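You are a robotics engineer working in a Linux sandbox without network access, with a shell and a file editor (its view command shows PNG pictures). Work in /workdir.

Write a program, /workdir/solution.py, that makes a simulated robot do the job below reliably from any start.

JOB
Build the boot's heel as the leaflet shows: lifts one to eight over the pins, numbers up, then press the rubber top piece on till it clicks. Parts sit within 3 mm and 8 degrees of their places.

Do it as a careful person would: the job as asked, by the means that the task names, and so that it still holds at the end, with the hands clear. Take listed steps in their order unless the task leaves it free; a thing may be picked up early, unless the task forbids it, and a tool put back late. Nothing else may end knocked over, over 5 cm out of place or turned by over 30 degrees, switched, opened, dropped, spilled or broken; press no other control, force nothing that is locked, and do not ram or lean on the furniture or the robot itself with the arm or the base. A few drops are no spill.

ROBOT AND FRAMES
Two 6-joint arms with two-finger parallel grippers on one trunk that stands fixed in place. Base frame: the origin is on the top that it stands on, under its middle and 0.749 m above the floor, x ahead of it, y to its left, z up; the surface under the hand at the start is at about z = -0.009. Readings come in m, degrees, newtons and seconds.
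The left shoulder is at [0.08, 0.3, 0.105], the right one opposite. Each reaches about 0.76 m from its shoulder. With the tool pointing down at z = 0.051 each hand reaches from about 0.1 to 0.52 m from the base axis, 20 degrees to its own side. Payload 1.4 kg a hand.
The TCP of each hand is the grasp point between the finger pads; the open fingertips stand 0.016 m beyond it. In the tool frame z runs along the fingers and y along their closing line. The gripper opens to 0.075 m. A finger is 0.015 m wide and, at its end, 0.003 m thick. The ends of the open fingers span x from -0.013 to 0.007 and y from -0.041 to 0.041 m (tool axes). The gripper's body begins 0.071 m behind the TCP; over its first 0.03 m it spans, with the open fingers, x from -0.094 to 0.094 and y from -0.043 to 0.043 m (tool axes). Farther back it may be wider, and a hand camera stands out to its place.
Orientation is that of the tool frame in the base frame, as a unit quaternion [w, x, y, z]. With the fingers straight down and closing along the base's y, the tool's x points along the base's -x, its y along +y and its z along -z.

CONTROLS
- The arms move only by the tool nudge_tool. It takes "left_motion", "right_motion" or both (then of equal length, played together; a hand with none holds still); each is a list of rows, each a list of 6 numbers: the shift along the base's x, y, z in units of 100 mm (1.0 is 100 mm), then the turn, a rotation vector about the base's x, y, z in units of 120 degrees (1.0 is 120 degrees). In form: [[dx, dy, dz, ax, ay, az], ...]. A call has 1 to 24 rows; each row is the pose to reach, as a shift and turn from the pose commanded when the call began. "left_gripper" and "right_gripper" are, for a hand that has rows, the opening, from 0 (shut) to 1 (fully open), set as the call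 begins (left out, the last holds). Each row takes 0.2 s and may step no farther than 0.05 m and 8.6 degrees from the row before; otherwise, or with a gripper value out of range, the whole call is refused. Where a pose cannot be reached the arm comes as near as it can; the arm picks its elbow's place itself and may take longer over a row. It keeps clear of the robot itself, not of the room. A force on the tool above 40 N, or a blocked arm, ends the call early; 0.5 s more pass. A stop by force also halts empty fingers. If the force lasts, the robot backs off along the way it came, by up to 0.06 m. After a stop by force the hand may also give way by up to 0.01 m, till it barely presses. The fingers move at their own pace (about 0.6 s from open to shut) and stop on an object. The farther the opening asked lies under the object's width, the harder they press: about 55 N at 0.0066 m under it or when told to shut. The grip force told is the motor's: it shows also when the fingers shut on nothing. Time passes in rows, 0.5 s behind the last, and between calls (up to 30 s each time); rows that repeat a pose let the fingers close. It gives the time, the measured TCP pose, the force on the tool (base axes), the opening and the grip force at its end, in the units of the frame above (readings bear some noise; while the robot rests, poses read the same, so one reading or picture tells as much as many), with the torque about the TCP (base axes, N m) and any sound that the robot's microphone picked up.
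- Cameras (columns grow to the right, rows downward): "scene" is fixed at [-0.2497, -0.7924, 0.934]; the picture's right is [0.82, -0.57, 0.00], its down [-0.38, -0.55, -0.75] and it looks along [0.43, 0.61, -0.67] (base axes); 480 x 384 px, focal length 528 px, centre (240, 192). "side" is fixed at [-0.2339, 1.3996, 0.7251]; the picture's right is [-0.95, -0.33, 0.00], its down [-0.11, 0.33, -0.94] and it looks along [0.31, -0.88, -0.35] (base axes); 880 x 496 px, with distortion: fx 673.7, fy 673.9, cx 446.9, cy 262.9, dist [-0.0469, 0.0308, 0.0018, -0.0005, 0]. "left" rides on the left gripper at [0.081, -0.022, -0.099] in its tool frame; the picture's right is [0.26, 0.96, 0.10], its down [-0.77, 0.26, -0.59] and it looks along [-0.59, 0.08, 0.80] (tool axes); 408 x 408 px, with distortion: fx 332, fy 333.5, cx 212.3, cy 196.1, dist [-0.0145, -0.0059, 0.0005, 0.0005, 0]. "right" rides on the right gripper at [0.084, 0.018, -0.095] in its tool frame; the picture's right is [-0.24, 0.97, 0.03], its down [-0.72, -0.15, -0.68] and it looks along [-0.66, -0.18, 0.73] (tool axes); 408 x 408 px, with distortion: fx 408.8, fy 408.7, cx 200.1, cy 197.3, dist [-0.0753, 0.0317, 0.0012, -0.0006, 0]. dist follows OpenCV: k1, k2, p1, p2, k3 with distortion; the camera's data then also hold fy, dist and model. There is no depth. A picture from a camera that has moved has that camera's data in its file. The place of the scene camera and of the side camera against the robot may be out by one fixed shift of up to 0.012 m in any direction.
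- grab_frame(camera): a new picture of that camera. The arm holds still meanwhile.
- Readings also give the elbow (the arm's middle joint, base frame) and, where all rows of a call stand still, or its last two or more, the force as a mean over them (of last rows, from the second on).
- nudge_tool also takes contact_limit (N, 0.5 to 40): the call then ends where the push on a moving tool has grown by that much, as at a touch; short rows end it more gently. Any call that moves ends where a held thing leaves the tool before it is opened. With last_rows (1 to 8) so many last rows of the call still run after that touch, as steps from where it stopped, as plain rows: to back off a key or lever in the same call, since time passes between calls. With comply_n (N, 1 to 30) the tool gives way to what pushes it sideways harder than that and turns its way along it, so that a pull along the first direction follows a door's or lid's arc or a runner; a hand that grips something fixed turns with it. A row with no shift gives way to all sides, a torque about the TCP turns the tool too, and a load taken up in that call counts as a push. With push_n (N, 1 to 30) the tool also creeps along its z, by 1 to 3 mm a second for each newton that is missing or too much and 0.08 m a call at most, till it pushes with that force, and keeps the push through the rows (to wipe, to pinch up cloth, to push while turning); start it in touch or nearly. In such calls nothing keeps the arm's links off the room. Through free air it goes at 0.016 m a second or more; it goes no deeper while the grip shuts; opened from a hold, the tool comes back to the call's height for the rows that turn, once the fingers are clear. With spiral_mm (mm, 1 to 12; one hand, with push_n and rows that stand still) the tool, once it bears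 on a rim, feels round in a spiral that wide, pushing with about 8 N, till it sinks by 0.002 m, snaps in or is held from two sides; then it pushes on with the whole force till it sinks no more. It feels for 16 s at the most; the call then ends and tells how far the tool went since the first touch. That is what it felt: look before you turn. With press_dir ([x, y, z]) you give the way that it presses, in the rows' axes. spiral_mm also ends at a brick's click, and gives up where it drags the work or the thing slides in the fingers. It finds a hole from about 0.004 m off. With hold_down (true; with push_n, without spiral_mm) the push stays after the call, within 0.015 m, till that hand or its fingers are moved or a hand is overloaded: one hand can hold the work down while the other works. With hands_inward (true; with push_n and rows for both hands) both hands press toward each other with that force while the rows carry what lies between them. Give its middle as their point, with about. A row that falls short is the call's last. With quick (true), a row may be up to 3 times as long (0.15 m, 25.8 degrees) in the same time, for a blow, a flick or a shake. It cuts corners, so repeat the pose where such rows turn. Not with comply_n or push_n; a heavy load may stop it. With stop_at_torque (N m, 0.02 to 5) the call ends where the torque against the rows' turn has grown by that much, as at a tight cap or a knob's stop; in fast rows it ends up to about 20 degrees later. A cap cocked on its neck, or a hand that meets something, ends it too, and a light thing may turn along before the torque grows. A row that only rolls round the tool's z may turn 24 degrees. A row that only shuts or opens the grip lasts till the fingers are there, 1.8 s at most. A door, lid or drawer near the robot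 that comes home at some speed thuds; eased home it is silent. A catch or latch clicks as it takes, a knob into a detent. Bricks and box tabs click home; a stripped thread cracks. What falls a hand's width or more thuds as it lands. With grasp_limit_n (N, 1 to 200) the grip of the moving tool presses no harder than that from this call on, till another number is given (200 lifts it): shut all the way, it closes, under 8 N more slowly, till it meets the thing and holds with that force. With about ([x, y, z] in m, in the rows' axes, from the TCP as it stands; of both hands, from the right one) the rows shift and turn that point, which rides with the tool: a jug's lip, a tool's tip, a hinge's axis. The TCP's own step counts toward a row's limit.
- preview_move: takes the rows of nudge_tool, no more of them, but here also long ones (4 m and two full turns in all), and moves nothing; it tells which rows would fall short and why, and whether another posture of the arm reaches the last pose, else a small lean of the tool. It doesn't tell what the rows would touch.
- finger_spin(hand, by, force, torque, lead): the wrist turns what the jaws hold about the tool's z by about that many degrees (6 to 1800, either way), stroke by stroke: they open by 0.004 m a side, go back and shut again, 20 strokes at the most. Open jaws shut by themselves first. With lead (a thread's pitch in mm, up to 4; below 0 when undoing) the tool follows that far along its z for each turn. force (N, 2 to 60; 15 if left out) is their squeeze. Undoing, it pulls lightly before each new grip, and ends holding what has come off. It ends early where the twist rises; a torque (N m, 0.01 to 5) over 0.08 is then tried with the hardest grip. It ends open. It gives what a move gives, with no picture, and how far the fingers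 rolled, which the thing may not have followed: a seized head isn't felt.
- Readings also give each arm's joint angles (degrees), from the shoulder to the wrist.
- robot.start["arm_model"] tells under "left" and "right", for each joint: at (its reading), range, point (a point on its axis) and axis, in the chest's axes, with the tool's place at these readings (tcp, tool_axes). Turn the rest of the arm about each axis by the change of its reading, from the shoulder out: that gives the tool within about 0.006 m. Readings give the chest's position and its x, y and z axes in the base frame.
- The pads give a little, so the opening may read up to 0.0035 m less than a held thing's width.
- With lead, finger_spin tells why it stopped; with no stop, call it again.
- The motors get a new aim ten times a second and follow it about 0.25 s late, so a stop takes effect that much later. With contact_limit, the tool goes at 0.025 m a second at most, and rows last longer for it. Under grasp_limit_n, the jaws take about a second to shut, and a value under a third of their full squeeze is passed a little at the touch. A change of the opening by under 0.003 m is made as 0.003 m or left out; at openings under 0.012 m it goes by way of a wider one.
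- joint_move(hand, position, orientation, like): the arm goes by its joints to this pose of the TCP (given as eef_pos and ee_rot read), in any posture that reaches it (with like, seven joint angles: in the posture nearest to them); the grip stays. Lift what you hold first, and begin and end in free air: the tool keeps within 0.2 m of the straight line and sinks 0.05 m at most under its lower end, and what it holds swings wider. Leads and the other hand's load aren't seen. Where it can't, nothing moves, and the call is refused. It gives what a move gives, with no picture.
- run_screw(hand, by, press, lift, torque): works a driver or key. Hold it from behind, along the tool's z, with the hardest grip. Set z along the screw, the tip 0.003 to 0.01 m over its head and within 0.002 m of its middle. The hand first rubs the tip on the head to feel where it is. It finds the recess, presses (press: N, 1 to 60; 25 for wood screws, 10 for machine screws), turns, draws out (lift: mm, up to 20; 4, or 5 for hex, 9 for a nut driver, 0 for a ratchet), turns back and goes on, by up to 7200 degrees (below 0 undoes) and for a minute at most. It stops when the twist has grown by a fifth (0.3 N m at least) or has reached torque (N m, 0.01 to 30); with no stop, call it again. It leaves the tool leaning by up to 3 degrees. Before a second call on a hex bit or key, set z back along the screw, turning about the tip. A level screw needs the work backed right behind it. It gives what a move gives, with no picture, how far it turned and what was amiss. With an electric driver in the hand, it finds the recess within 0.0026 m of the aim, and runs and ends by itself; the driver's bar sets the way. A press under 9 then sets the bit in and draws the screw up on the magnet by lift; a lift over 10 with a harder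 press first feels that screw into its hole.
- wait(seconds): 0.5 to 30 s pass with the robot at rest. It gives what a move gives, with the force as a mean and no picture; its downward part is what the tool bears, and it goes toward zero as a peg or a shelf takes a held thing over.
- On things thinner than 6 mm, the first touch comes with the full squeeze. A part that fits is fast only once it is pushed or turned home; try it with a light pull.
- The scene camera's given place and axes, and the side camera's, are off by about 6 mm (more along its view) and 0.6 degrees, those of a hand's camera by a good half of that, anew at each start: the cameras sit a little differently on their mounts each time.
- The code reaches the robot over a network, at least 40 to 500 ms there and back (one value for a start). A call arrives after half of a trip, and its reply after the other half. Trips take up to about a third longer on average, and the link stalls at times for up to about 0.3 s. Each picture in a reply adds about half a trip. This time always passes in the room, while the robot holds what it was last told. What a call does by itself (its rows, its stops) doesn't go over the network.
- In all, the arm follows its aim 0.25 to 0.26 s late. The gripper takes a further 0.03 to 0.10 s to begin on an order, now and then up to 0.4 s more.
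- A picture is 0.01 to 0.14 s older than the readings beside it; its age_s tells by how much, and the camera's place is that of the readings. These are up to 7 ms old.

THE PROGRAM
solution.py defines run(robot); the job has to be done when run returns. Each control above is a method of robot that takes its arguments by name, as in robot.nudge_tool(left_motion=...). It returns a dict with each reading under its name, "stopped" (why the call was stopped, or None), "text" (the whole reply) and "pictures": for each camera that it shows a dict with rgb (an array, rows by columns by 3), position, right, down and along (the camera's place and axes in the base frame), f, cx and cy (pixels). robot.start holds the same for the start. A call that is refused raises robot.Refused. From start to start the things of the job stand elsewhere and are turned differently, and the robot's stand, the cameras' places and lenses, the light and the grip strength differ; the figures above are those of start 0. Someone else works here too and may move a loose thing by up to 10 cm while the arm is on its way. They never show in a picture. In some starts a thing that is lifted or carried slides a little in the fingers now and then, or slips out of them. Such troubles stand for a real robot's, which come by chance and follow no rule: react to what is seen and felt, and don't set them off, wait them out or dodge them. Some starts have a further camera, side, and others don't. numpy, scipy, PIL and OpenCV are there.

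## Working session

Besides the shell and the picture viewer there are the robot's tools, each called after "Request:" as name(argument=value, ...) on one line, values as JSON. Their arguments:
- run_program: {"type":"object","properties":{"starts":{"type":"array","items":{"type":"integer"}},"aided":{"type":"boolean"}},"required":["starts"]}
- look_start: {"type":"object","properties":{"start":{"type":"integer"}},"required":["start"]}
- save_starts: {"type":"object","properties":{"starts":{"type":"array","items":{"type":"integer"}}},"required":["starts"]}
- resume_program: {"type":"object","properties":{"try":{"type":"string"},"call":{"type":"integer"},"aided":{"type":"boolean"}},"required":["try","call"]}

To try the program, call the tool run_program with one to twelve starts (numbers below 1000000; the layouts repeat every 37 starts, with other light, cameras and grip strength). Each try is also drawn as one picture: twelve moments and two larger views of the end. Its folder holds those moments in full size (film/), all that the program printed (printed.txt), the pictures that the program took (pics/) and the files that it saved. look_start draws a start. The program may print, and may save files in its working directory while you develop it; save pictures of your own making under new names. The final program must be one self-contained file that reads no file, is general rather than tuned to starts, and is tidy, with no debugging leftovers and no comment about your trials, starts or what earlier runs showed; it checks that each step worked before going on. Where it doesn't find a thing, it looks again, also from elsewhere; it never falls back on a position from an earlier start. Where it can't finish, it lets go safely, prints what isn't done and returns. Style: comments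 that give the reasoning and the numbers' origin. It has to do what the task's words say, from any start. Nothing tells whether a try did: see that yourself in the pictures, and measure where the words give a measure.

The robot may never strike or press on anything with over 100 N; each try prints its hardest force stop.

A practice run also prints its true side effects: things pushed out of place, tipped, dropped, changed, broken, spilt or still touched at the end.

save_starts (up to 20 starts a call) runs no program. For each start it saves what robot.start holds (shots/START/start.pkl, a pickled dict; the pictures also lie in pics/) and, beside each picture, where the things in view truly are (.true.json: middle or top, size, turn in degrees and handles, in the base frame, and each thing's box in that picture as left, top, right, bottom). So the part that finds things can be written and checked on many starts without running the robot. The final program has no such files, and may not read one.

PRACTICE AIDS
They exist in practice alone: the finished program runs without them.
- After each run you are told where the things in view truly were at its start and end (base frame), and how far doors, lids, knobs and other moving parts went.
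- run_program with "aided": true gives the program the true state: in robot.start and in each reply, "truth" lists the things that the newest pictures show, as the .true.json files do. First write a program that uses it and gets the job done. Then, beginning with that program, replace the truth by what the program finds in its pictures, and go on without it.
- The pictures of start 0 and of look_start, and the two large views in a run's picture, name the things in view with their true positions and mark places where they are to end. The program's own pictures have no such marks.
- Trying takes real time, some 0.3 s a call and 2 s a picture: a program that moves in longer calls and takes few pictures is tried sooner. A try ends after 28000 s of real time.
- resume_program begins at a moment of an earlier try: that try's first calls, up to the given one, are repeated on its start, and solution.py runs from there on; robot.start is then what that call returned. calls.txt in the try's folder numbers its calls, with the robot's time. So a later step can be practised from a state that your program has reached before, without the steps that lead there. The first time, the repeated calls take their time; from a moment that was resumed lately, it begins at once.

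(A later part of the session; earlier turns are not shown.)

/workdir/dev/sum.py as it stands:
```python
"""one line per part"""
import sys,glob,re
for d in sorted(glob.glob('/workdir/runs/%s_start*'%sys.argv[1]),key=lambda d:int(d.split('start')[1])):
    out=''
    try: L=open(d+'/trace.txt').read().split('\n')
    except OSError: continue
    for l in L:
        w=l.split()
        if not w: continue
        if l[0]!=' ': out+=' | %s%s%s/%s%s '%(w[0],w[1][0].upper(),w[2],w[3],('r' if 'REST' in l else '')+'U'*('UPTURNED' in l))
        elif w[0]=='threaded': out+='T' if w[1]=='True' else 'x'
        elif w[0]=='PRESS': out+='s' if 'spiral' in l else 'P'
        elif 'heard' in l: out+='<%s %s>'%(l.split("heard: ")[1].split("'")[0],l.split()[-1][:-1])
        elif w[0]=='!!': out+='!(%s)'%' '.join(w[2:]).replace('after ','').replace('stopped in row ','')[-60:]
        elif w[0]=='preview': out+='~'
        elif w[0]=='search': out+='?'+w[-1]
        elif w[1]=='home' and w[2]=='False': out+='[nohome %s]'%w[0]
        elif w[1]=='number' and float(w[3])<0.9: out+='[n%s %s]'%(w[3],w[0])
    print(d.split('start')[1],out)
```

Request:
run_program(starts=[14,7,19,32,17,18], aided=true)

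```text
start 14: the program ran to its end; ended at 857 s after 520 calls; force stops 0; side effects: none; picture: runs/024_start14/film.png
truly, at the start (base frame, m): heel lift middle [0.41, -0.395, 0.019], turned 174.0 degrees; heel lift middle [0.078, 0.085, 0.019], turned 145.0 degrees; heel lift middle [0.199, 0.084, 0.019], turned 121.0 degrees; heel lift middle [0.133, 0.027, 0.019], turned -23.0 degrees; heel lift middle [0.362, -0.286, 0.019], turned -10.0 degrees; heel lift middle [0.44, -0.317, 0.019], turned -35.0 degrees; heel lift middle [0.334, -0.369, 0.019], turned 154.0 degrees; heel lift middle [0.145, 0.149, 0.019], turned -56.0 degrees; rubber top piece middle [0.016, -0.171, 0.003], turned 171.0 degrees; ribbed board middle [0.383, -0.342, 0.008], turned -24.0 degrees; sealed cement tin middle [0.333, 0.487, 0.059], turned 86.0 degrees; heel leaflet middle [0.514, 0.142, 0.134], turned -46.0 degrees; ribbed board middle [0.14, 0.083, 0.008], turned -48.0 degrees
truly, at the end (base frame, m): heel lift middle [0.214, -0.022, 0.121], turned -47.0 degrees; heel lift middle [0.214, -0.022, 0.126], turned -45.0 degrees; heel lift middle [0.215, -0.022, 0.131], turned -45.0 degrees; heel lift middle [0.215, -0.023, 0.137], turned -47.0 degrees; heel lift middle [0.216, -0.023, 0.143], turned -48.0 degrees; heel lift middle [0.217, -0.024, 0.148], turned -47.0 degrees; heel lift middle [0.217, -0.025, 0.154], turned -48.0 degrees; heel lift middle [0.217, -0.025, 0.159], turned -47.0 degrees; rubber top piece middle [0.016, -0.171, 0.003], turned 171.0 degrees; sealed cement tin middle [0.333, 0.487, 0.059], turned 86.0 degrees; ribbed board middle [0.386, -0.343, 0.008], turned -26.0 degrees
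Part 4: the fingers do not get down beside it.
Stopped at the top piece: no arm can bring it to the heel. Not on the heel: the top piece.

start 7: the program ran to its end; ended at 463 s after 478 calls; force stops 0; side effects: none; picture: runs/024_start7/film.png
truly, at the start (base frame, m): heel lift middle [0.179, -0.123, 0.011], turned -101.0 degrees; heel lift middle [0.299, -0.094, 0.011], turned 53.0 degrees; heel lift middle [0.26, -0.171, 0.011], turned 41.0 degrees; heel lift middle [0.296, 0.475, 0.011], turned -128.0 degrees; heel lift middle [0.286, 0.348, 0.011], turned -157.0 degrees; heel lift middle [0.223, -0.052, 0.011], turned 61.0 degrees; heel lift middle [0.231, 0.427, 0.011], turned 20.0 degrees; heel lift middle [0.347, 0.396, 0.011], turned -141.0 degrees; rubber top piece middle [0.401, 0.556, -0.003], turned 19.0 degrees; sneaker middle [0.353, -0.457, 0.04], turned -3.0 degrees; ribbed board middle [0.239, -0.11, 0.0], turned -119.0 degrees; ribbed board middle [0.289, 0.41, 0.0], turned -145.0 degrees; heel leaflet middle [0.538, -0.061, 0.133], turned -126.0 degrees
truly, at the end (base frame, m): heel lift middle [0.312, 0.17, 0.123], turned -120.0 degrees; heel lift middle [0.312, 0.169, 0.129], turned -121.0 degrees; heel lift middle [0.183, 0.158, -0.004], turned -105.0 degrees; heel lift middle [0.296, 0.475, 0.011], turned -128.0 degrees; heel lift middle [0.286, 0.348, 0.011], turned -157.0 degrees; heel lift middle [0.221, -0.057, 0.011], turned 62.0 degrees; heel lift middle [0.231, 0.427, 0.011], turned 20.0 degrees; heel lift middle [0.347, 0.396, 0.011], turned -141.0 degrees; rubber top piece middle [0.401, 0.556, -0.003], turned 19.0 degrees; sneaker middle [0.353, -0.457, 0.04], turned -3.0 degrees; ribbed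 board middle [0.289, 0.41, 0.0], turned -145.0 degrees
Part 3: the fingers do not get down beside it.
Part 3: it lies otherwise than before.
Part 3: it lies otherwise than before.
Stopped at lift 3: no arm can bring it to the heel. Not on the heel: lift 3, lift 4, lift 5, lift 6, lift 7, lift 8, the top piece.

start 19: the program ran to its end; ended at 1875 s after 1554 calls; force stops 0; side effects: none; picture: runs/024_start19/film.png
truly, at the start (base frame, m): heel lift middle [0.222, -0.377, 0.017], turned 99.0 degrees; heel lift middle [0.344, 0.241, 0.017], turned 94.0 degrees; heel lift middle [0.445, 0.171, 0.017], turned 127.0 degrees; heel lift middle [0.324, -0.298, 0.017], turned -113.0 degrees; heel lift middle [0.359, 0.151, 0.017], turned 101.0 degrees; heel lift middle [0.318, -0.374, 0.017], turned -110.0 degrees; heel lift middle [0.231, -0.288, 0.017], turned -96.0 degrees; heel lift middle [0.43, 0.254, 0.017], turned -102.0 degrees; rubber top piece middle [0.155, 0.255, 0.002], turned -141.0 degrees; ribbed board middle [0.394, 0.204, 0.006], turned -78.0 degrees; ribbed board middle [0.272, -0.335, 0.006], turned -94.0 degrees; heel leaflet middle [0.618, -0.09, 0.121], turned -84.0 degrees; sealed cement tin middle [0.693, 0.265, 0.061], turned -44.0 degrees; sneaker middle [0.808, -0.446, 0.044], turned 81.0 degrees
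truly, at the end (base frame, m): heel lift middle [0.316, -0.018, 0.12], turned -83.0 degrees; heel lift middle [0.316, -0.019, 0.126], turned -82.0 degrees; heel lift middle [0.317, -0.019, 0.131], turned -83.0 degrees; heel lift middle [0.317, -0.02, 0.137], turned -83.0 degrees; heel lift middle [0.317, -0.021, 0.142], turned -82.0 degrees; heel lift middle [0.317, -0.022, 0.148], turned -82.0 degrees; heel lift middle [0.317, -0.023, 0.154], turned -81.0 degrees; heel lift middle [0.317, -0.024, 0.159], turned -82.0 degrees; rubber top piece middle [0.317, -0.024, 0.167], turned -82.0 degrees; ribbed board middle [0.272, -0.335, 0.006], turned -94.0 degrees
Part 8: its holes do not find the pins.
Part 9: its holes do not find the pins.
Part 9: it does not click.
The heel is built: eight lifts, and the top piece has clicked home.

start 32: the program ran to its end; ended at 1232 s after 1048 calls; force stops 0; side effects: none; picture: runs/024_start32/film.png
truly, at the start (base frame, m): heel lift middle [0.283, -0.234, 0.01], turned 129.0 degrees; heel lift middle [0.279, 0.305, 0.01], turned -81.0 degrees; heel lift middle [0.273, 0.21, 0.01], turned -99.0 degrees; heel lift middle [0.198, -0.325, 0.01], turned 88.0 degrees; heel lift middle [0.353, 0.212, 0.01], turned -87.0 degrees; heel lift middle [0.279, -0.334, 0.01], turned 96.0 degrees; heel lift middle [0.199, -0.241, 0.01], turned 121.0 degrees; heel lift middle [0.361, 0.297, 0.01], turned -100.0 degrees; rubber top piece middle [0.089, 0.116, -0.004], turned 161.0 degrees; ribbed board middle [0.316, 0.253, -0.001], turned -95.0 degrees; ribbed board middle [0.24, -0.285, -0.001], turned -90.0 degrees; sneaker middle [0.587, -0.436, 0.037], turned 59.0 degrees; heel leaflet middle [0.562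, -0.01, 0.128], turned -74.0 degrees; sealed cement tin middle [0.743, 0.366, 0.059], turned 12.0 degrees
truly, at the end (base frame, m): heel lift middle [0.297, 0.077, 0.118], turned -93.0 degrees; heel lift middle [0.297, 0.076, 0.124], turned -94.0 degrees; heel lift middle [0.297, 0.075, 0.129], turned -94.0 degrees; heel lift middle [0.296, 0.074, 0.135], turned -93.0 degrees; heel lift middle [0.296, 0.073, 0.141], turned -93.0 degrees; heel lift middle [0.296, 0.073, 0.147], turned -93.0 degrees; heel lift middle [0.296, 0.072, 0.152], turned -93.0 degrees; heel lift middle [0.296, 0.071, 0.158], turned -93.0 degrees; rubber top piece middle [0.297, 0.07, 0.168], turned -92.0 degrees; ribbed board middle [0.239, -0.285, -0.001], turned -90.0 degrees; ribbed board middle [0.316, 0.253, -0.001], turned -95.0 degrees
Part 9: it lies otherwise than before.
Part 9: it lies otherwise than before.
Part 9: the hand does not get there.
Part 9: its holes do not find the pins.
Part 9: the hand does not get there.
The heel is built: eight lifts, and the top piece has clicked home.

start 17: the program ran to its end; ended at 872 s after 747 calls; force stops 0; side effects: none; picture: runs/024_start17/film.png
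truly, at the start (base frame, m): heel lift middle [0.283, 0.258, 0.016], turned -77.0 degrees; heel lift middle [0.377, 0.179, 0.016], turned 79.0 degrees; heel lift middle [0.355, -0.21, 0.016], turned -59.0 degrees; heel lift middle [0.425, -0.25, 0.016], turned 50.0 degrees; heel lift middle [0.302, 0.164, 0.016], turned -105.0 degrees; heel lift middle [0.468, -0.161, 0.016], turned -106.0 degrees; heel lift middle [0.393, -0.136, 0.016], turned 69.0 degrees; heel lift middle [0.368, 0.27, 0.016], turned -85.0 degrees; rubber top piece middle [0.115, 0.19, 0.001], turned 36.0 degrees; ribbed board middle [0.334, 0.216, 0.005], turned -78.0 degrees; ribbed board middle [0.415, -0.189, 0.005], turned -112.0 degrees; sealed cement tin middle [0.645, 0.267, 0.057], turned 10.0 degrees; sneaker middle [0.641, -0.427, 0.046], turned 77.0 degrees; heel leaflet middle [0.647, -0.023, 0.126], turned -84.0 degrees
truly, at the end (base frame, m): heel lift middle [0.278, 0.014, 0.125], turned -88.0 degrees; heel lift middle [0.278, 0.014, 0.131], turned -89.0 degrees; heel lift middle [0.278, 0.013, 0.137], turned -88.0 degrees; heel lift middle [0.172, 0.048, 0.0], turned -158.0 degrees; heel lift middle [0.302, 0.164, 0.016], turned -105.0 degrees; heel lift middle [0.463, -0.155, 0.016], turned -104.0 degrees; heel lift middle [0.388, -0.132, 0.016], turned 71.0 degrees; heel lift middle [0.368, 0.27, 0.016], turned -85.0 degrees; rubber top piece middle [0.115, 0.19, 0.001], turned 36.0 degrees; ribbed board middle [0.334, 0.216, 0.005], turned -78.0 degrees
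Part 3: the hand does not get there.
Part 3: the hand does not get there.
Stopped at lift 4: twelve attempts have failed. Not on the heel: lift 4, lift 5, lift 6, lift 7, lift 8, the top piece.

start 18: the program ran to its end; ended at 998 s after 655 calls; force stops 0; side effects: none; picture: runs/024_start18/film.png
truly, at the start (base frame, m): heel lift middle [0.312, -0.36, 0.013], turned -56.0 degrees; heel lift middle [0.154, 0.163, 0.013], turned -96.0 degrees; heel lift middle [0.251, 0.093, 0.013], turned 93.0 degrees; heel lift middle [0.408, -0.295, 0.013], turned 73.0 degrees; heel lift middle [0.174, 0.073, 0.013], turned -68.0 degrees; heel lift middle [0.403, -0.374, 0.013], turned -68.0 degrees; heel lift middle [0.238, 0.181, 0.013], turned -73.0 degrees; heel lift middle [0.328, -0.288, 0.013], turned 56.0 degrees; rubber top piece middle [0.123, -0.088, -0.002], turned 1.0 degrees; ribbed board middle [0.366, -0.326, 0.002], turned -98.0 degrees; sealed cement tin middle [0.434, 0.453, 0.061], turned 96.0 degrees; ribbed board middle [0.203, 0.127, 0.002], turned -75.0 degrees; heel leaflet middle [0.57, 0.084, 0.135], turned -60.0 degrees
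truly, at the end (base frame, m): heel lift middle [0.269, -0.025, 0.121], turned -54.0 degrees; heel lift middle [0.27, -0.026, 0.126], turned -55.0 degrees; heel lift middle [0.271, -0.027, 0.132], turned -56.0 degrees; heel lift middle [0.271, -0.027, 0.138], turned -55.0 degrees; heel lift middle [0.271, -0.028, 0.144], turned -52.0 degrees; heel lift middle [0.272, -0.029, 0.149], turned -54.0 degrees; heel lift middle [0.273, -0.029, 0.155], turned -55.0 degrees; heel lift middle [0.273, -0.03, 0.161], turned -55.0 degrees; rubber top piece middle [0.273, -0.03, 0.169], turned -55.0 degrees; sealed cement tin middle [0.434, 0.453, 0.061], turned 96.0 degrees; ribbed board middle [0.368, -0.324, 0.002], turned -108.0 degrees
The heel is built: eight lifts, and the top piece has clicked home.
```

```bash
cd /workdir/dev && python sum.py 024; grep -v "^  v\|threaded" ../runs/024_start17/trace.txt | cut -c1-120 | tail -18;  grep -v "^  v\|threaded" ../runs/024_start7/trace.txt | cut -c1-120 | tail -12
```

```text
7  | 1L90/12 T | 2L180/12r  | 2L90/12 T | 3R90/12r ~ | 3R180/0r ~~~ | 3R180/0r !(the fingers do not get down beside it (v63)) | 3R90/18r ~!(it lies otherwise than before (v64)) | 3R180/18r !(it lies otherwise than before (v65))!(no arm can bring it to the heel (v65))
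14  | 1R90/18 xT | 2L90/12r  | 2L0/18 T | 3L-90/-6r  | 3L0/18 T | 4L0/18 !(the fingers do not get down beside it (v66)) | 4L0/24 T | 5R90/18 T | 6R90/18 T | 7R90/18 T | 8R90/18 T!(no arm can bring it to the heel (v107))
17  | 1L0/18 T | 2L0/18 T[n0.89 v47] | 3R180/24 !(the hand does not get there (v48)) | 3R180/24 !(the hand does not get there (v49)) | 3R0/-24r  | 3R180/24 [n0.89 v57]T | 4R-90/-6r  | 4R-90/-6r  | 4R-90/-6r  | 4R-90/-6r  | 4R-90/-6r  | 4R-90/-6r  | 4R-90/-6r  | 4R-90/-6r  | 4R-90/-6r  | 4R-90/-6r  | 4R-90/-6r  | 4R-90/-6r 
18  | 1R90/18 T | 2L0/18 T | 3L180/6r  | 3L0/18 T | 4R0/18r  | 4L0/18 T | 5L0/18 T | 6R90/18 T | 7L0/18 T | 8R0/18r  | 8L0/18 [n0.00 v102]T | 9L0/18 ~~~~~~~~~~~~~~[n0.00 v109]T<snap 22>PP
19  | 1R180/24 T | 2L0/24 T[n0.88 v47] | 3L180/6r  | 3L0/24 [n0.88 v55]T | 4R180/24 T | 5L180/12r  | 5L180/18r  | 5L180/18r  | 5L180/18r  | 5L180/18r  | 5L180/18r  | 5L180/18r  | 5L180/18r  | 5L180/18r  | 5L180/18r  | 5L90/36 T | 6R180/24 T | 7R180/24 [n0.73 v125]T | 8L0/24 xxxxsxxsxxsx!(its holes do not find the pins (v151)) | 8L90/36 T | 9L180/-18r  | 9L-90/-24 xxxxsxxsxxsx!(its holes do not find the pins (v191)) | 9L-90/-6r  | 9L0/24 xxTP!(it does not click (v209)) | 9L90/0r  | 9L0/24 [n0.57 v218]T<snap 17>PP
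32  | 1R180/24 T | 2L0/18 T[n0.89 v49] | 3L0/24 [n0.89 v53]T | 4R180/24 T | 5L0/18 T | 6R180/24 T | 7R180/24 T | 8L0/24 xT | 9L180/-6r !(it lies otherwise than before (v105)) | 9L180/0r !(it lies otherwise than before (v106)) | 9L180/0r  | 9L0/36 !(the hand does not get there (v111)) | 9L90/-6r  | 9L90/18 xxxxsxxsxxsx!(its holes do not find the pins (v139)) | 9L0/-18r !(the hand does not get there (v141)) | 9L90/24 T<snap 17>P<pop 0>P
3 right 180 24 op 51.6 at [ 353 -212   23] tilt 0   t 212 cpu 14
  !! take the hand does not get there (after v48)
3 right 180 24 op 51.6 at [ 353 -212   23] tilt 0   t 241 cpu 20
  !! take the hand does not get there (after v49)
3 right 0 -24 op 51.6 at [ 353 -212   23] tilt 0  REST [200 120   1] t 255 cpu 27
3 right 180 24 op 51.5 at [199 121   4] tilt 0   t 305 cpu 31
4 right -90 -6 op 52.8 at [ 422 -246   22] tilt 0  REST [160  40   1] t 379 cpu 37
4 right -90 -6 op 52.7 at [160  39   5] tilt 0  REST [160  39   2] t 422 cpu 41
4 right -90 -6 op 52.7 at [160  40   6] tilt 0  REST [160  40   3] t 466 cpu 46
4 right -90 -6 op 52.7 at [161  40   6] tilt 0  REST [161  40   3] t 502 cpu 51
4 right -90 -6 op 52.7 at [162  40   6] tilt 0  REST [162  40   3] t 542 cpu 56
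4 right -90 -6 op 52.7 at [162  40   7] tilt 0  REST [162  40   3] t 579 cpu 61
4 right -90 -6 op 52.7 at [164  42   7] tilt 0  REST [164  42   3] t 621 cpu 66
4 right -90 -6 op 52.7 at [163  44   7] tilt 0  REST [163  44   3] t 660 cpu 70
4 right -90 -6 op 52.7 at [165  45   7] tilt 0  REST [165  45   3] t 701 cpu 74
4 right -90 -6 op 52.7 at [166  47   7] tilt 0  REST [166  47   3] t 737 cpu 78
4 right -90 -6 op 52.7 at [166  48   7] tilt 0  REST [166  48   3] t 780 cpu 83
4 right -90 -6 op 52.7 at [166  48   7] tilt 0  REST [166  48   3] t 819 cpu 87
3 right 180 0 op 52.7 at [119  79   8] tilt 0  REST [119  79   2] t 350 cpu 28
  preview right hand would fall short: row 5, 6, 7, 8, 9, 10, 11, 12, 13, 14 (row 5: the arm would meet the other arm; s
  preview right hand would fall short: row 5, 6, 7, 8, 9, 10, 11 (row 5: the arm would meet the other arm; short by 0.02
  preview right hand would fall short: row 5, 6, 7, 8, 9, 10, 11 (row 5: the arm would meet the other arm; short by 0.02
3 right 180 0 op 52.6 at [121  80   7] tilt 0  REST [121  80   1] t 387 cpu 32
  !! take the fingers do not get down beside it (after v63)
3 right 90 18 op 55.6 at [122  80   7] tilt 0  REST [122  80   0] t 415 cpu 35
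  preview right hand would fall short: row 7, 8, 9, 10, 11, 12, 13, 14 (row 7: the arm would meet the other arm; short b
  !! take it lies otherwise than before (after v64)
3 right 180 18 op 52.6 at [164 141  15] tilt 0  REST [ 320 -280   -2] t 429 cpu 41
  !! take it lies otherwise than before (after v65)
  !! plan no arm can bring it to the heel (after v65)
```

```bash
cd /workdir/dev && export OMP_NUM_THREADS=1 && cat tr.py; cat held.py; cat calls.py; awk '/^8 left 0 24/,/holes do not/' ../runs/024_start19/trace.txt | cut -c1-150 | head -42
```

```text
"""true misalignment at line-up and contact, from aided runs"""
from st import *
for run in sys.argv[1:]:
    b,V=state(run); M=b.map; log=load('/workdir/runs/'+run,False); G=[r for n,a,r in log if n=='grab_frame']
    def things(r): t=r['truth']; return t['things'] if isinstance(t,dict) else t
    def frame(t,n):
        f=flat_pose(t['centre'],t['yaw']*DEG); return f@pose(place=[(part_size(n)[0]/2-FLAT_EDGE)*M.scale,0,part_size(n)[2]/2*M.scale])
    S={}
    for v,r in zip(V,G):
        if hasattr(v,'held') and v.width>0.07 and v.number<9:
            c=[t for t in things(r) if t['name']=='heel lift' and norm(np.array(t['centre'][:2])-b.heel.frame[:2,3])<0.025]
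            if c: S[v.number]=raised(frame(max(c,key=lambda t:t['centre'][2]),v.number),-v.number*LIFT_THICK*M.scale)
    H=flat_pose(np.median([f[:3,3] for f in S.values()],0),np.median([yaw_of(f) for f in S.values()])); print(run,'scale %.3f'%M.scale,(np.std([f[:3,3] for f in S.values()],0)/MM).round(1))
    def rel(i):
        v=V[i]; f=v.tool@v.held; c=[t for t in things(G[i]) if t['name']==('heel lift' if v.number<9 else 'rubber top piece')]
        if not c: return None
        t=frame(max(c,key=lambda t:t['centre'][2]),v.number); e=change_to(inv(b.heel.frame)@f,np.eye(4)); t=change_to(inv(H)@t,np.eye(4))
        ray=unit((f[:3,3]-v.pose[:3,3])@b.heel.frame[:3,:3]*[1,1,0]); A=np.array([ray,np.cross(UP,ray),UP])
        return np.r_[A@t[:3]/MM,t[5]/DEG],np.r_[A@(e-t)[:3]/MM,(e-t)[5]/DEG]
    for i,v in enumerate(V[:-1]):
        w=V[i+1]
        if hasattr(v,'held') and v.width<0.07 and v.sightings and hasattr(w,'held') and not w.sightings and rel(i) and rel(i+1):
            a,e=rel(i); c,e2=rel(i+1); z=(PIN_LENGTH+part_size(v.number)[2])*M.scale/MM; a[2]-=z; c[2]-=z
            print(' v%d'%i,v.number,v.arm.hand[0],'true',a.round(1),'err',e.round(1),'| after',c[:3].round(1),'err',e2[:3].round(1))
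from st import *
b,V=state(sys.argv[1]); M=b.map; ims=[]
for i in map(int,sys.argv[2:]):
    v=V[i]; f=v.tool@v.held; sg=part_sighting(v,f,M.scale,v.number)
    ims.append(crop(v,f[:3,3],115,2.2,[(sg.pixels,(255,0,255)),(v.project(apply(f,np.vstack([sg.points,HOLES])*M.scale)),(0,0,255)),(v.project(apply(b.heel.frame,(HOLES+UP*PIN_LENGTH)*M.scale)),(0,255,0))]))
print(M.scale); tile(ims,3,'/tmp/o.png')
"""calls.py RUN v0 v1: the calls between two views"""
from st import *
run=sys.argv[1]; log=load('/workdir/runs/'+run,False); gi=[i for i,(n,a,r) in enumerate(log) if n=='grab_frame']+[len(log)]
for i in range(gi[int(sys.argv[2])]+1,gi[int(sys.argv[3])]):
    n,a,r=log[i]
    if n=='grab_frame': print('--view'); continue
    if not isinstance(r,dict): print(n,r); continue
    h='left' if 'left_motion' in a or a.get('hand')=='left' else 'right'
    extra=[l for l in r['text'].split('\n') if not re.match(r'(left|right|chest|time_s)',l)]
    if n=='preview_move': print(i,n,r['text'][:200]); continue
    print(i,h[0],len(a.get(h+'_motion',[])),(np.array(r[h+'_eef_pos'])/MM).round(),'w',round(r[h+'_width']/MM),np.round(r[h+'_wrist_force']),np.round(r[h+'_joint angles'])[[0,1,3,4,5,6]].astype(int),*extra)
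8 left 0 24 op 39.5 at [430 249  22] tilt 0   t 1029 cpu 87
  v131 held [-0.   0.2 -1.4] [0 0 0] sup 0.91 w 38.1 d 9.5  F [-1 -1 -3]
  v132 held [-0.   0.3 -1.4] [0 0 0] sup 0.89 w 38.1 d 9.5 heel [  4.1   3.7 110.4] [ 1 -2  0] F [-4  5 -6]
  v132 number 7 0.98 [-0.1  0.5]
  v133 held [-0.   0.2 -1.4] [0 0 0] sup 0.85 w 38.1 d 9.5 heel [-0.4 -0.2 61.2] [0 0 0] F [ 4 -4  4]
  v134 held [ 0.   0.2 -1.4] [0 0 0] sup 0.87 w 38.1 d 9.5 heel [-0.6 -1.3 54.8] [ 1 -1  0] F [ 4 -3  5]
  threaded False
  v135 held [-0.   0.3 -1.4] [0 0 0] sup 0.90 w 38.1 d 9.5 heel [ 1.6  0.2 60.9] [0 0 0] F [ 5 -4  3]
  v136 held [ 0.   0.3 -1.4] [0 0 0] sup 0.88 w 38.1 d 9.5 heel [ 2.4 -0.5 55. ] [ 1 -1  0] F [ 4 -3  6]
  threaded False
  v137 held [-0.   0.2 -1.4] [0 0 0] sup 0.86 w 38.1 d 9.5 heel [-1.9 -0.3 61.1] [0 0 0] F [ 4 -3  3]
  v138 held [ 0.   0.2 -1.4] [0 0 0] sup 0.87 w 38.1 d 9.5 heel [-1.4 -0.4 54.7] [ 1 -1  0] F [ 5 -3  6]
  threaded False
  v139 held [-0.   0.2 -1.4] [0 0 0] sup 0.89 w 38.1 d 9.5 heel [ 3.6 -0.4 61.1] [0 0 0] F [ 8 -7  6]
  v140 held [-0.   0.2 -1.4] [0 0 0] sup 0.90 w 38.1 d 9.5 heel [ 2.9  1.8 59.9] [0 0 0] F [ 2 -2  0]
  v141 held [-0.   0.2 -1.4] [0 0 0] sup 0.90 w 38.1 d 9.5 heel [ 3.7  0.5 60.2] [0 1 0] F [ 4 -5  4]
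  v142 held [ 0.   0.2 -1.4] [0 0 0] sup 0.89 w 38.1 d 9.4 heel [ 4.  -0.1 54.9] [ 0 -1  0] F [ 4 -4  6]
  threaded False
  PRESS (8,) {'spiral_mm': 4} [ 0.6 -1.1 -1.5] False
  v143 held [ 0.2 -0.1 -1.3] [ 0 -2  0] sup 0.50 w 38.1 d 9.2 heel [ 6.1  0.1 54.1] [  2 -12  -3] F [0 0 0]
  threaded False
  v144 held [ 1.7  0.4 -0.1] [0 4 0] sup 0.58 w 38.1 d 7.8 heel [-5.  -0.4 59.4] [0 5 0] F [ 4 -4  3]
  v145 held [ 1.7  0.  -0.1] [0 4 0] sup 0.58 w 38.1 d 7.7 heel [-3.8 -1.3 61.5] [0 0 0] F [-1  1 -1]
  v146 held [ 1.7 -0.2 -0.1] [0 4 0] sup 0.60 w 38.1 d 7.7 heel [-2.8 -0.9 54.2] [ 1 -1  0] F [ 5 -3  7]
  threaded False
  PRESS (8,) {'spiral_mm': 4} [-0.5 -2.6 -6.6] False
  v147 held [ 1.8  0.3 -0. ] [0 4 0] sup 0.71 w 38.1 d 7.6 heel [ 0.2 -0.6 47.6] [ 3 -5 -1] F [-1  0  0]
  threaded False
  v148 held [ 1.7 -0.7 -0.1] [0 4 0] sup 0.56 w 38.1 d 7.8 heel [-0.3 -1.6 61.9] [0 0 0] F [ 4 -4  2]
  v149 held [ 1.7 -0.6 -0.1] [0 4 0] sup 0.56 w 38.1 d 7.8 heel [ 0.7 -0.5 61.6] [0 0 0] F [ 5 -4  4]
  v150 held [ 1.8 -0.4 -0. ] [0 4 0] sup 0.65 w 38.1 d 7.6 heel [ 0.1 -1.6 46.6] [ 0  0 -1] F [ 6 -3  4]
  threaded False
  PRESS (8,) {'spiral_mm': 4} [ 0.4  0.2 -0. ] False
  v151 held [ 1.8 -0.3 -0. ] [0 4 0] sup 0.71 w 38.1 d 7.6 heel [ 0.2 -0.7 46.8] [ 2 -3  1] F [1 0 3]
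  threaded False
  !! thread its holes do not find the pins (after v151)
```

```bash
cd /workdir/dev && export OMP_NUM_THREADS=1 && python tr.py 024_start19 024_start32; rm -f /tmp/o.png; python held.py 024_start19 133 134 136 143 147 150
```

```text
024_start19 scale 0.977 [0.3 0.3 0.3]
 v38 1 r true [-0.3  0.3  5.9  0.5] err [-0.6  0.1  0.6 -0.5] | after [ -0.3   0.3 -12.1] err [-0.5 -0.1  0.2]
 v45 2 l true [-1.6 -0.   6.9  0.5] err [ 1.6 -0.4 -1.4 -0.3] | after [  0.4  -0.5 -12.1] err [ 0.6 -0.5 -1.5]
 v56 3 l true [0.8 0.3 4.9 0.5] err [-1.4 -0.9  0.6 -0.8] | after [ -0.4  -0.4 -14.1] err [-0.4 -0.5 -0.2]
 v63 4 r true [-1.   0.7  6.9 -1.5] err [ 0.2 -0.4 -0.1  1.2] | after [ -0.9  -0.3 -11.1] err [ 0.9 -0.4 -0.4]
 v111 5 l true [0.4 0.8 5.9 0.5] err [-1.7 -0.6 -0.3 -0.7] | after [  0.3  -0.2 -14.1] err [-1.6  0.3  0.1]
 v119 6 r true [-0.3 -0.1  5.9 -1.5] err [ 0.2  0.1 -0.   1.6] | after [ -0.3  -0.1 -13.1] err [ 0.6 -0.   0.1]
 v126 7 r true [-0.5 -0.1  6.9  0.5] err [-0.   0.6  0.  -0.3] | after [  0.5  -0.  -10.1] err [-0.2  0.6  0. ]
 v133 8 l true [-0.3  0.   6.9  0.5] err [-0.3 -0.5 -0.8 -0.6] | after [-0.5 -1.  -0.1] err [-0.5 -0.5 -0.4]
 v135 8 l true [ 1.7 -0.4  5.9  0.5] err [-0.2  0.2 -0.2 -0.4] | after [ 2.7 -0.7 -0.1] err [-0.6 -0.1 -0.3]
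 v137 8 l true [-2.4 -0.5  5.9  0.5] err [ 0.5 -0.  -0.  -0.5] | after [-1.5 -0.7 -0.1] err [-0.3  0.3 -0.6]
 v141 8 l true [3.9 0.1 4.9 0.5] err [-0.2 -0.2 -0.  -0.5] | after [ 3.9  0.1 -0.1] err [-0.3 -0.5 -0.5]
 v145 8 l true [-3.4 -0.3  8.9  0.5] err [-0.8 -0.3 -2.5 -0.5] | after [-2.2  0.5  1.9] err [-1.2 -1.2 -3.2]
 v149 8 l true [ 0.9  0.8  8.9 -0.5] err [-0.9 -0.7 -2.7  0. ] | after [ 0.7 -0.2 -6.1] err [-1.2 -1.5 -2.9]
 v157 8 l true [-0.   0.3  4.9 -0.5] err [-0.7  0.5  0.2  0.5] | after [ -0.    0.3 -10.1] err [-1.4 -0.5  0.4]
 v171 9 l true [ 0.1 -0.1  6.7  0.5] err [-0.2  0.2  0.5 -0.5] | after [ 0.1 -0.1 -2.3] err [-0.   0.5  1. ]
 v173 9 l true [1.5 0.1 5.7 0.5] err [-0.2 -0.1  0.  -0.4] | after [ 2.3 -0.6 -0.3] err [0.9 0.3 0.9]
 v175 9 l true [-1.3 -0.4  4.7  0.5] err [-0.2 -0.4  0.1 -0.6] | after [-1.3 -0.3  0.7] err [0.3 0.2 0.4]
 v177 9 l true [5.1 0.5 4.7 0.5] err [-1.1 -0.3  0.7 -0.4] | after [5.1 0.2 0.7] err [-0.6  0.2  0. ]
 v183 9 l true [-2.4 -3.3  5.7  0.5] err [ 0.1  0.4  0.7 -0.8] | after [-1.9 -2.4  0.7] err [ 0.2 -0.  -0.2]
 v189 9 l true [ 0.1 -0.1  4.7  0.5] err [ 1.  -0.2  0.2 -0.2] | after [ 0.1 -0.1 -2.3] err [-0.2  0.8  1.1]
 v201 9 l true [-0.1 -0.1  5.7  0.5] err [-0.1 -0.2 -0.2 -0.3] | after [ 0.7 -1.3 -0.3] err [-0.5 -0.4 -0.1]
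 v205 9 l true [3.1 0.2 5.7 0.5] err [-1.3 -0.5  0.4 -0.9] | after [ 1.9 -0.6  0.7] err [-0.4  0.2 -0.4]
 v208 9 l true [-1.1  0.1  6.7  0.5] err [-0.4  0.3 -0.2 -0.2] | after [-0.1 -0.1 -2.3] err [-0.4 -0.  -0.5]
 v221 9 l true [ 0.9 -0.4  5.7  0.5] err [-1.1 -0.4 -0.  -0.5] | after [-0.1 -0.1 -2.3] err [-0.3 -0.2 -0.5]
024_start32 scale 1.012 [0.5 0.3 0.3]
 v40 1 r true [-0.8 -0.6  7.2  1. ] err [ 0.8  0.2 -0.2 -2. ] | after [ -0.8  -0.6 -12.8] err [ 1.4  1.3 -0.5]
 v47 2 l true [-0.9  0.6  4.2  1. ] err [ 0.  -0.7 -0.6 -1.3] | after [ -0.9   0.5 -13.8] err [ 0.7 -0.6 -0.5]
 v54 3 l true [ 0.2 -0.6  5.2  0. ] err [-1.   0.5 -0.6 -0.6] | after [  0.2  -0.6 -13.8] err [-0.3  0.2  0.1]
 v64 4 r true [ 0.9 -1.4  7.2  1. ] err [-0.4  0.5  0.2 -1.5] | after [  0.7  -0.4 -12.8] err [-0.7  0.8  0.2]
 v71 5 l true [0.7 0.5 5.2 1. ] err [-1.5 -0.7  0.7 -1.1] | after [ -0.5  -0.4 -14.8] err [-0.4 -0.2  0.6]
 v79 6 r true [0.2 0.4 6.2 1. ] err [ 0.1  0.1  0.1 -0.9] | after [  0.2   0.4 -10.8] err [ 0.5  0.2 -0.2]
 v89 7 r true [ 0.2 -0.6  6.2  1. ] err [-0.5 -0.   0.3 -1.1] | after [ -0.    0.4 -10.8] err [ 0.8 -0.   0.1]
 v99 8 l true [-0.9 -0.2  6.2  1. ] err [ 0.2 -0.6 -0.3 -0.7] | after [-0.1 -1.3  0.2] err [-0.1 -0.4 -0.9]
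 v102 8 l true [1.2 0.5 6.2 1. ] err [ 0.2 -0.4 -0.8 -1.1] | after [ 0.1 -0.3 -6.8] err [ 0.7  0.4 -0.6]
 v122 9 l true [ 0.5 -1.4  4.9  1. ] err [-0.4  1.5  0.3 -0.7] | after [ 0.3 -2.4 -0.1] err [-0.9  1.4  0.6]
 v125 9 l true [-1.5 -1.1  5.9  1. ] err [ 0.1  1.2  0.6 -1. ] | after [-2.5 -0.9 -0.1] err [-0.7  0.5  0.8]
 v127 9 l true [ 2.6 -0.7  5.9  1. ] err [-0.4  0.9  0.7 -0.9] | after [ 3.4 -1.8 -0.1] err [-1.2  1.1  0.8]
 v129 9 l true [-3.5 -0.7  4.9  1. ] err [-0.1  0.9  0.6 -0.8] | after [-4.5 -0.6 -0.1] err [-1.6  1.3 -0.3]
 v134 9 l true [ 4.6 -1.   5.9  1. ] err [-0.9  0.9  0.7 -1.1] | after [ 3.8  0.2 -0.1] err [-0.6  0.2  0.9]
 v137 9 l true [ 0.5 -1.4  4.9  1. ] err [-0.2  1.3  0.8 -0.9] | after [ 0.5 -1.4 -0.1] err [-0.6  0.6  0.7]
 v148 9 l true [ 0.5 -1.4  5.9  1. ] err [-0.3  1.6  0.9 -0.8] | after [-0.3 -0.2 -3.1] err [-0.4  0.8  0.3]
0.9766914986259186
```

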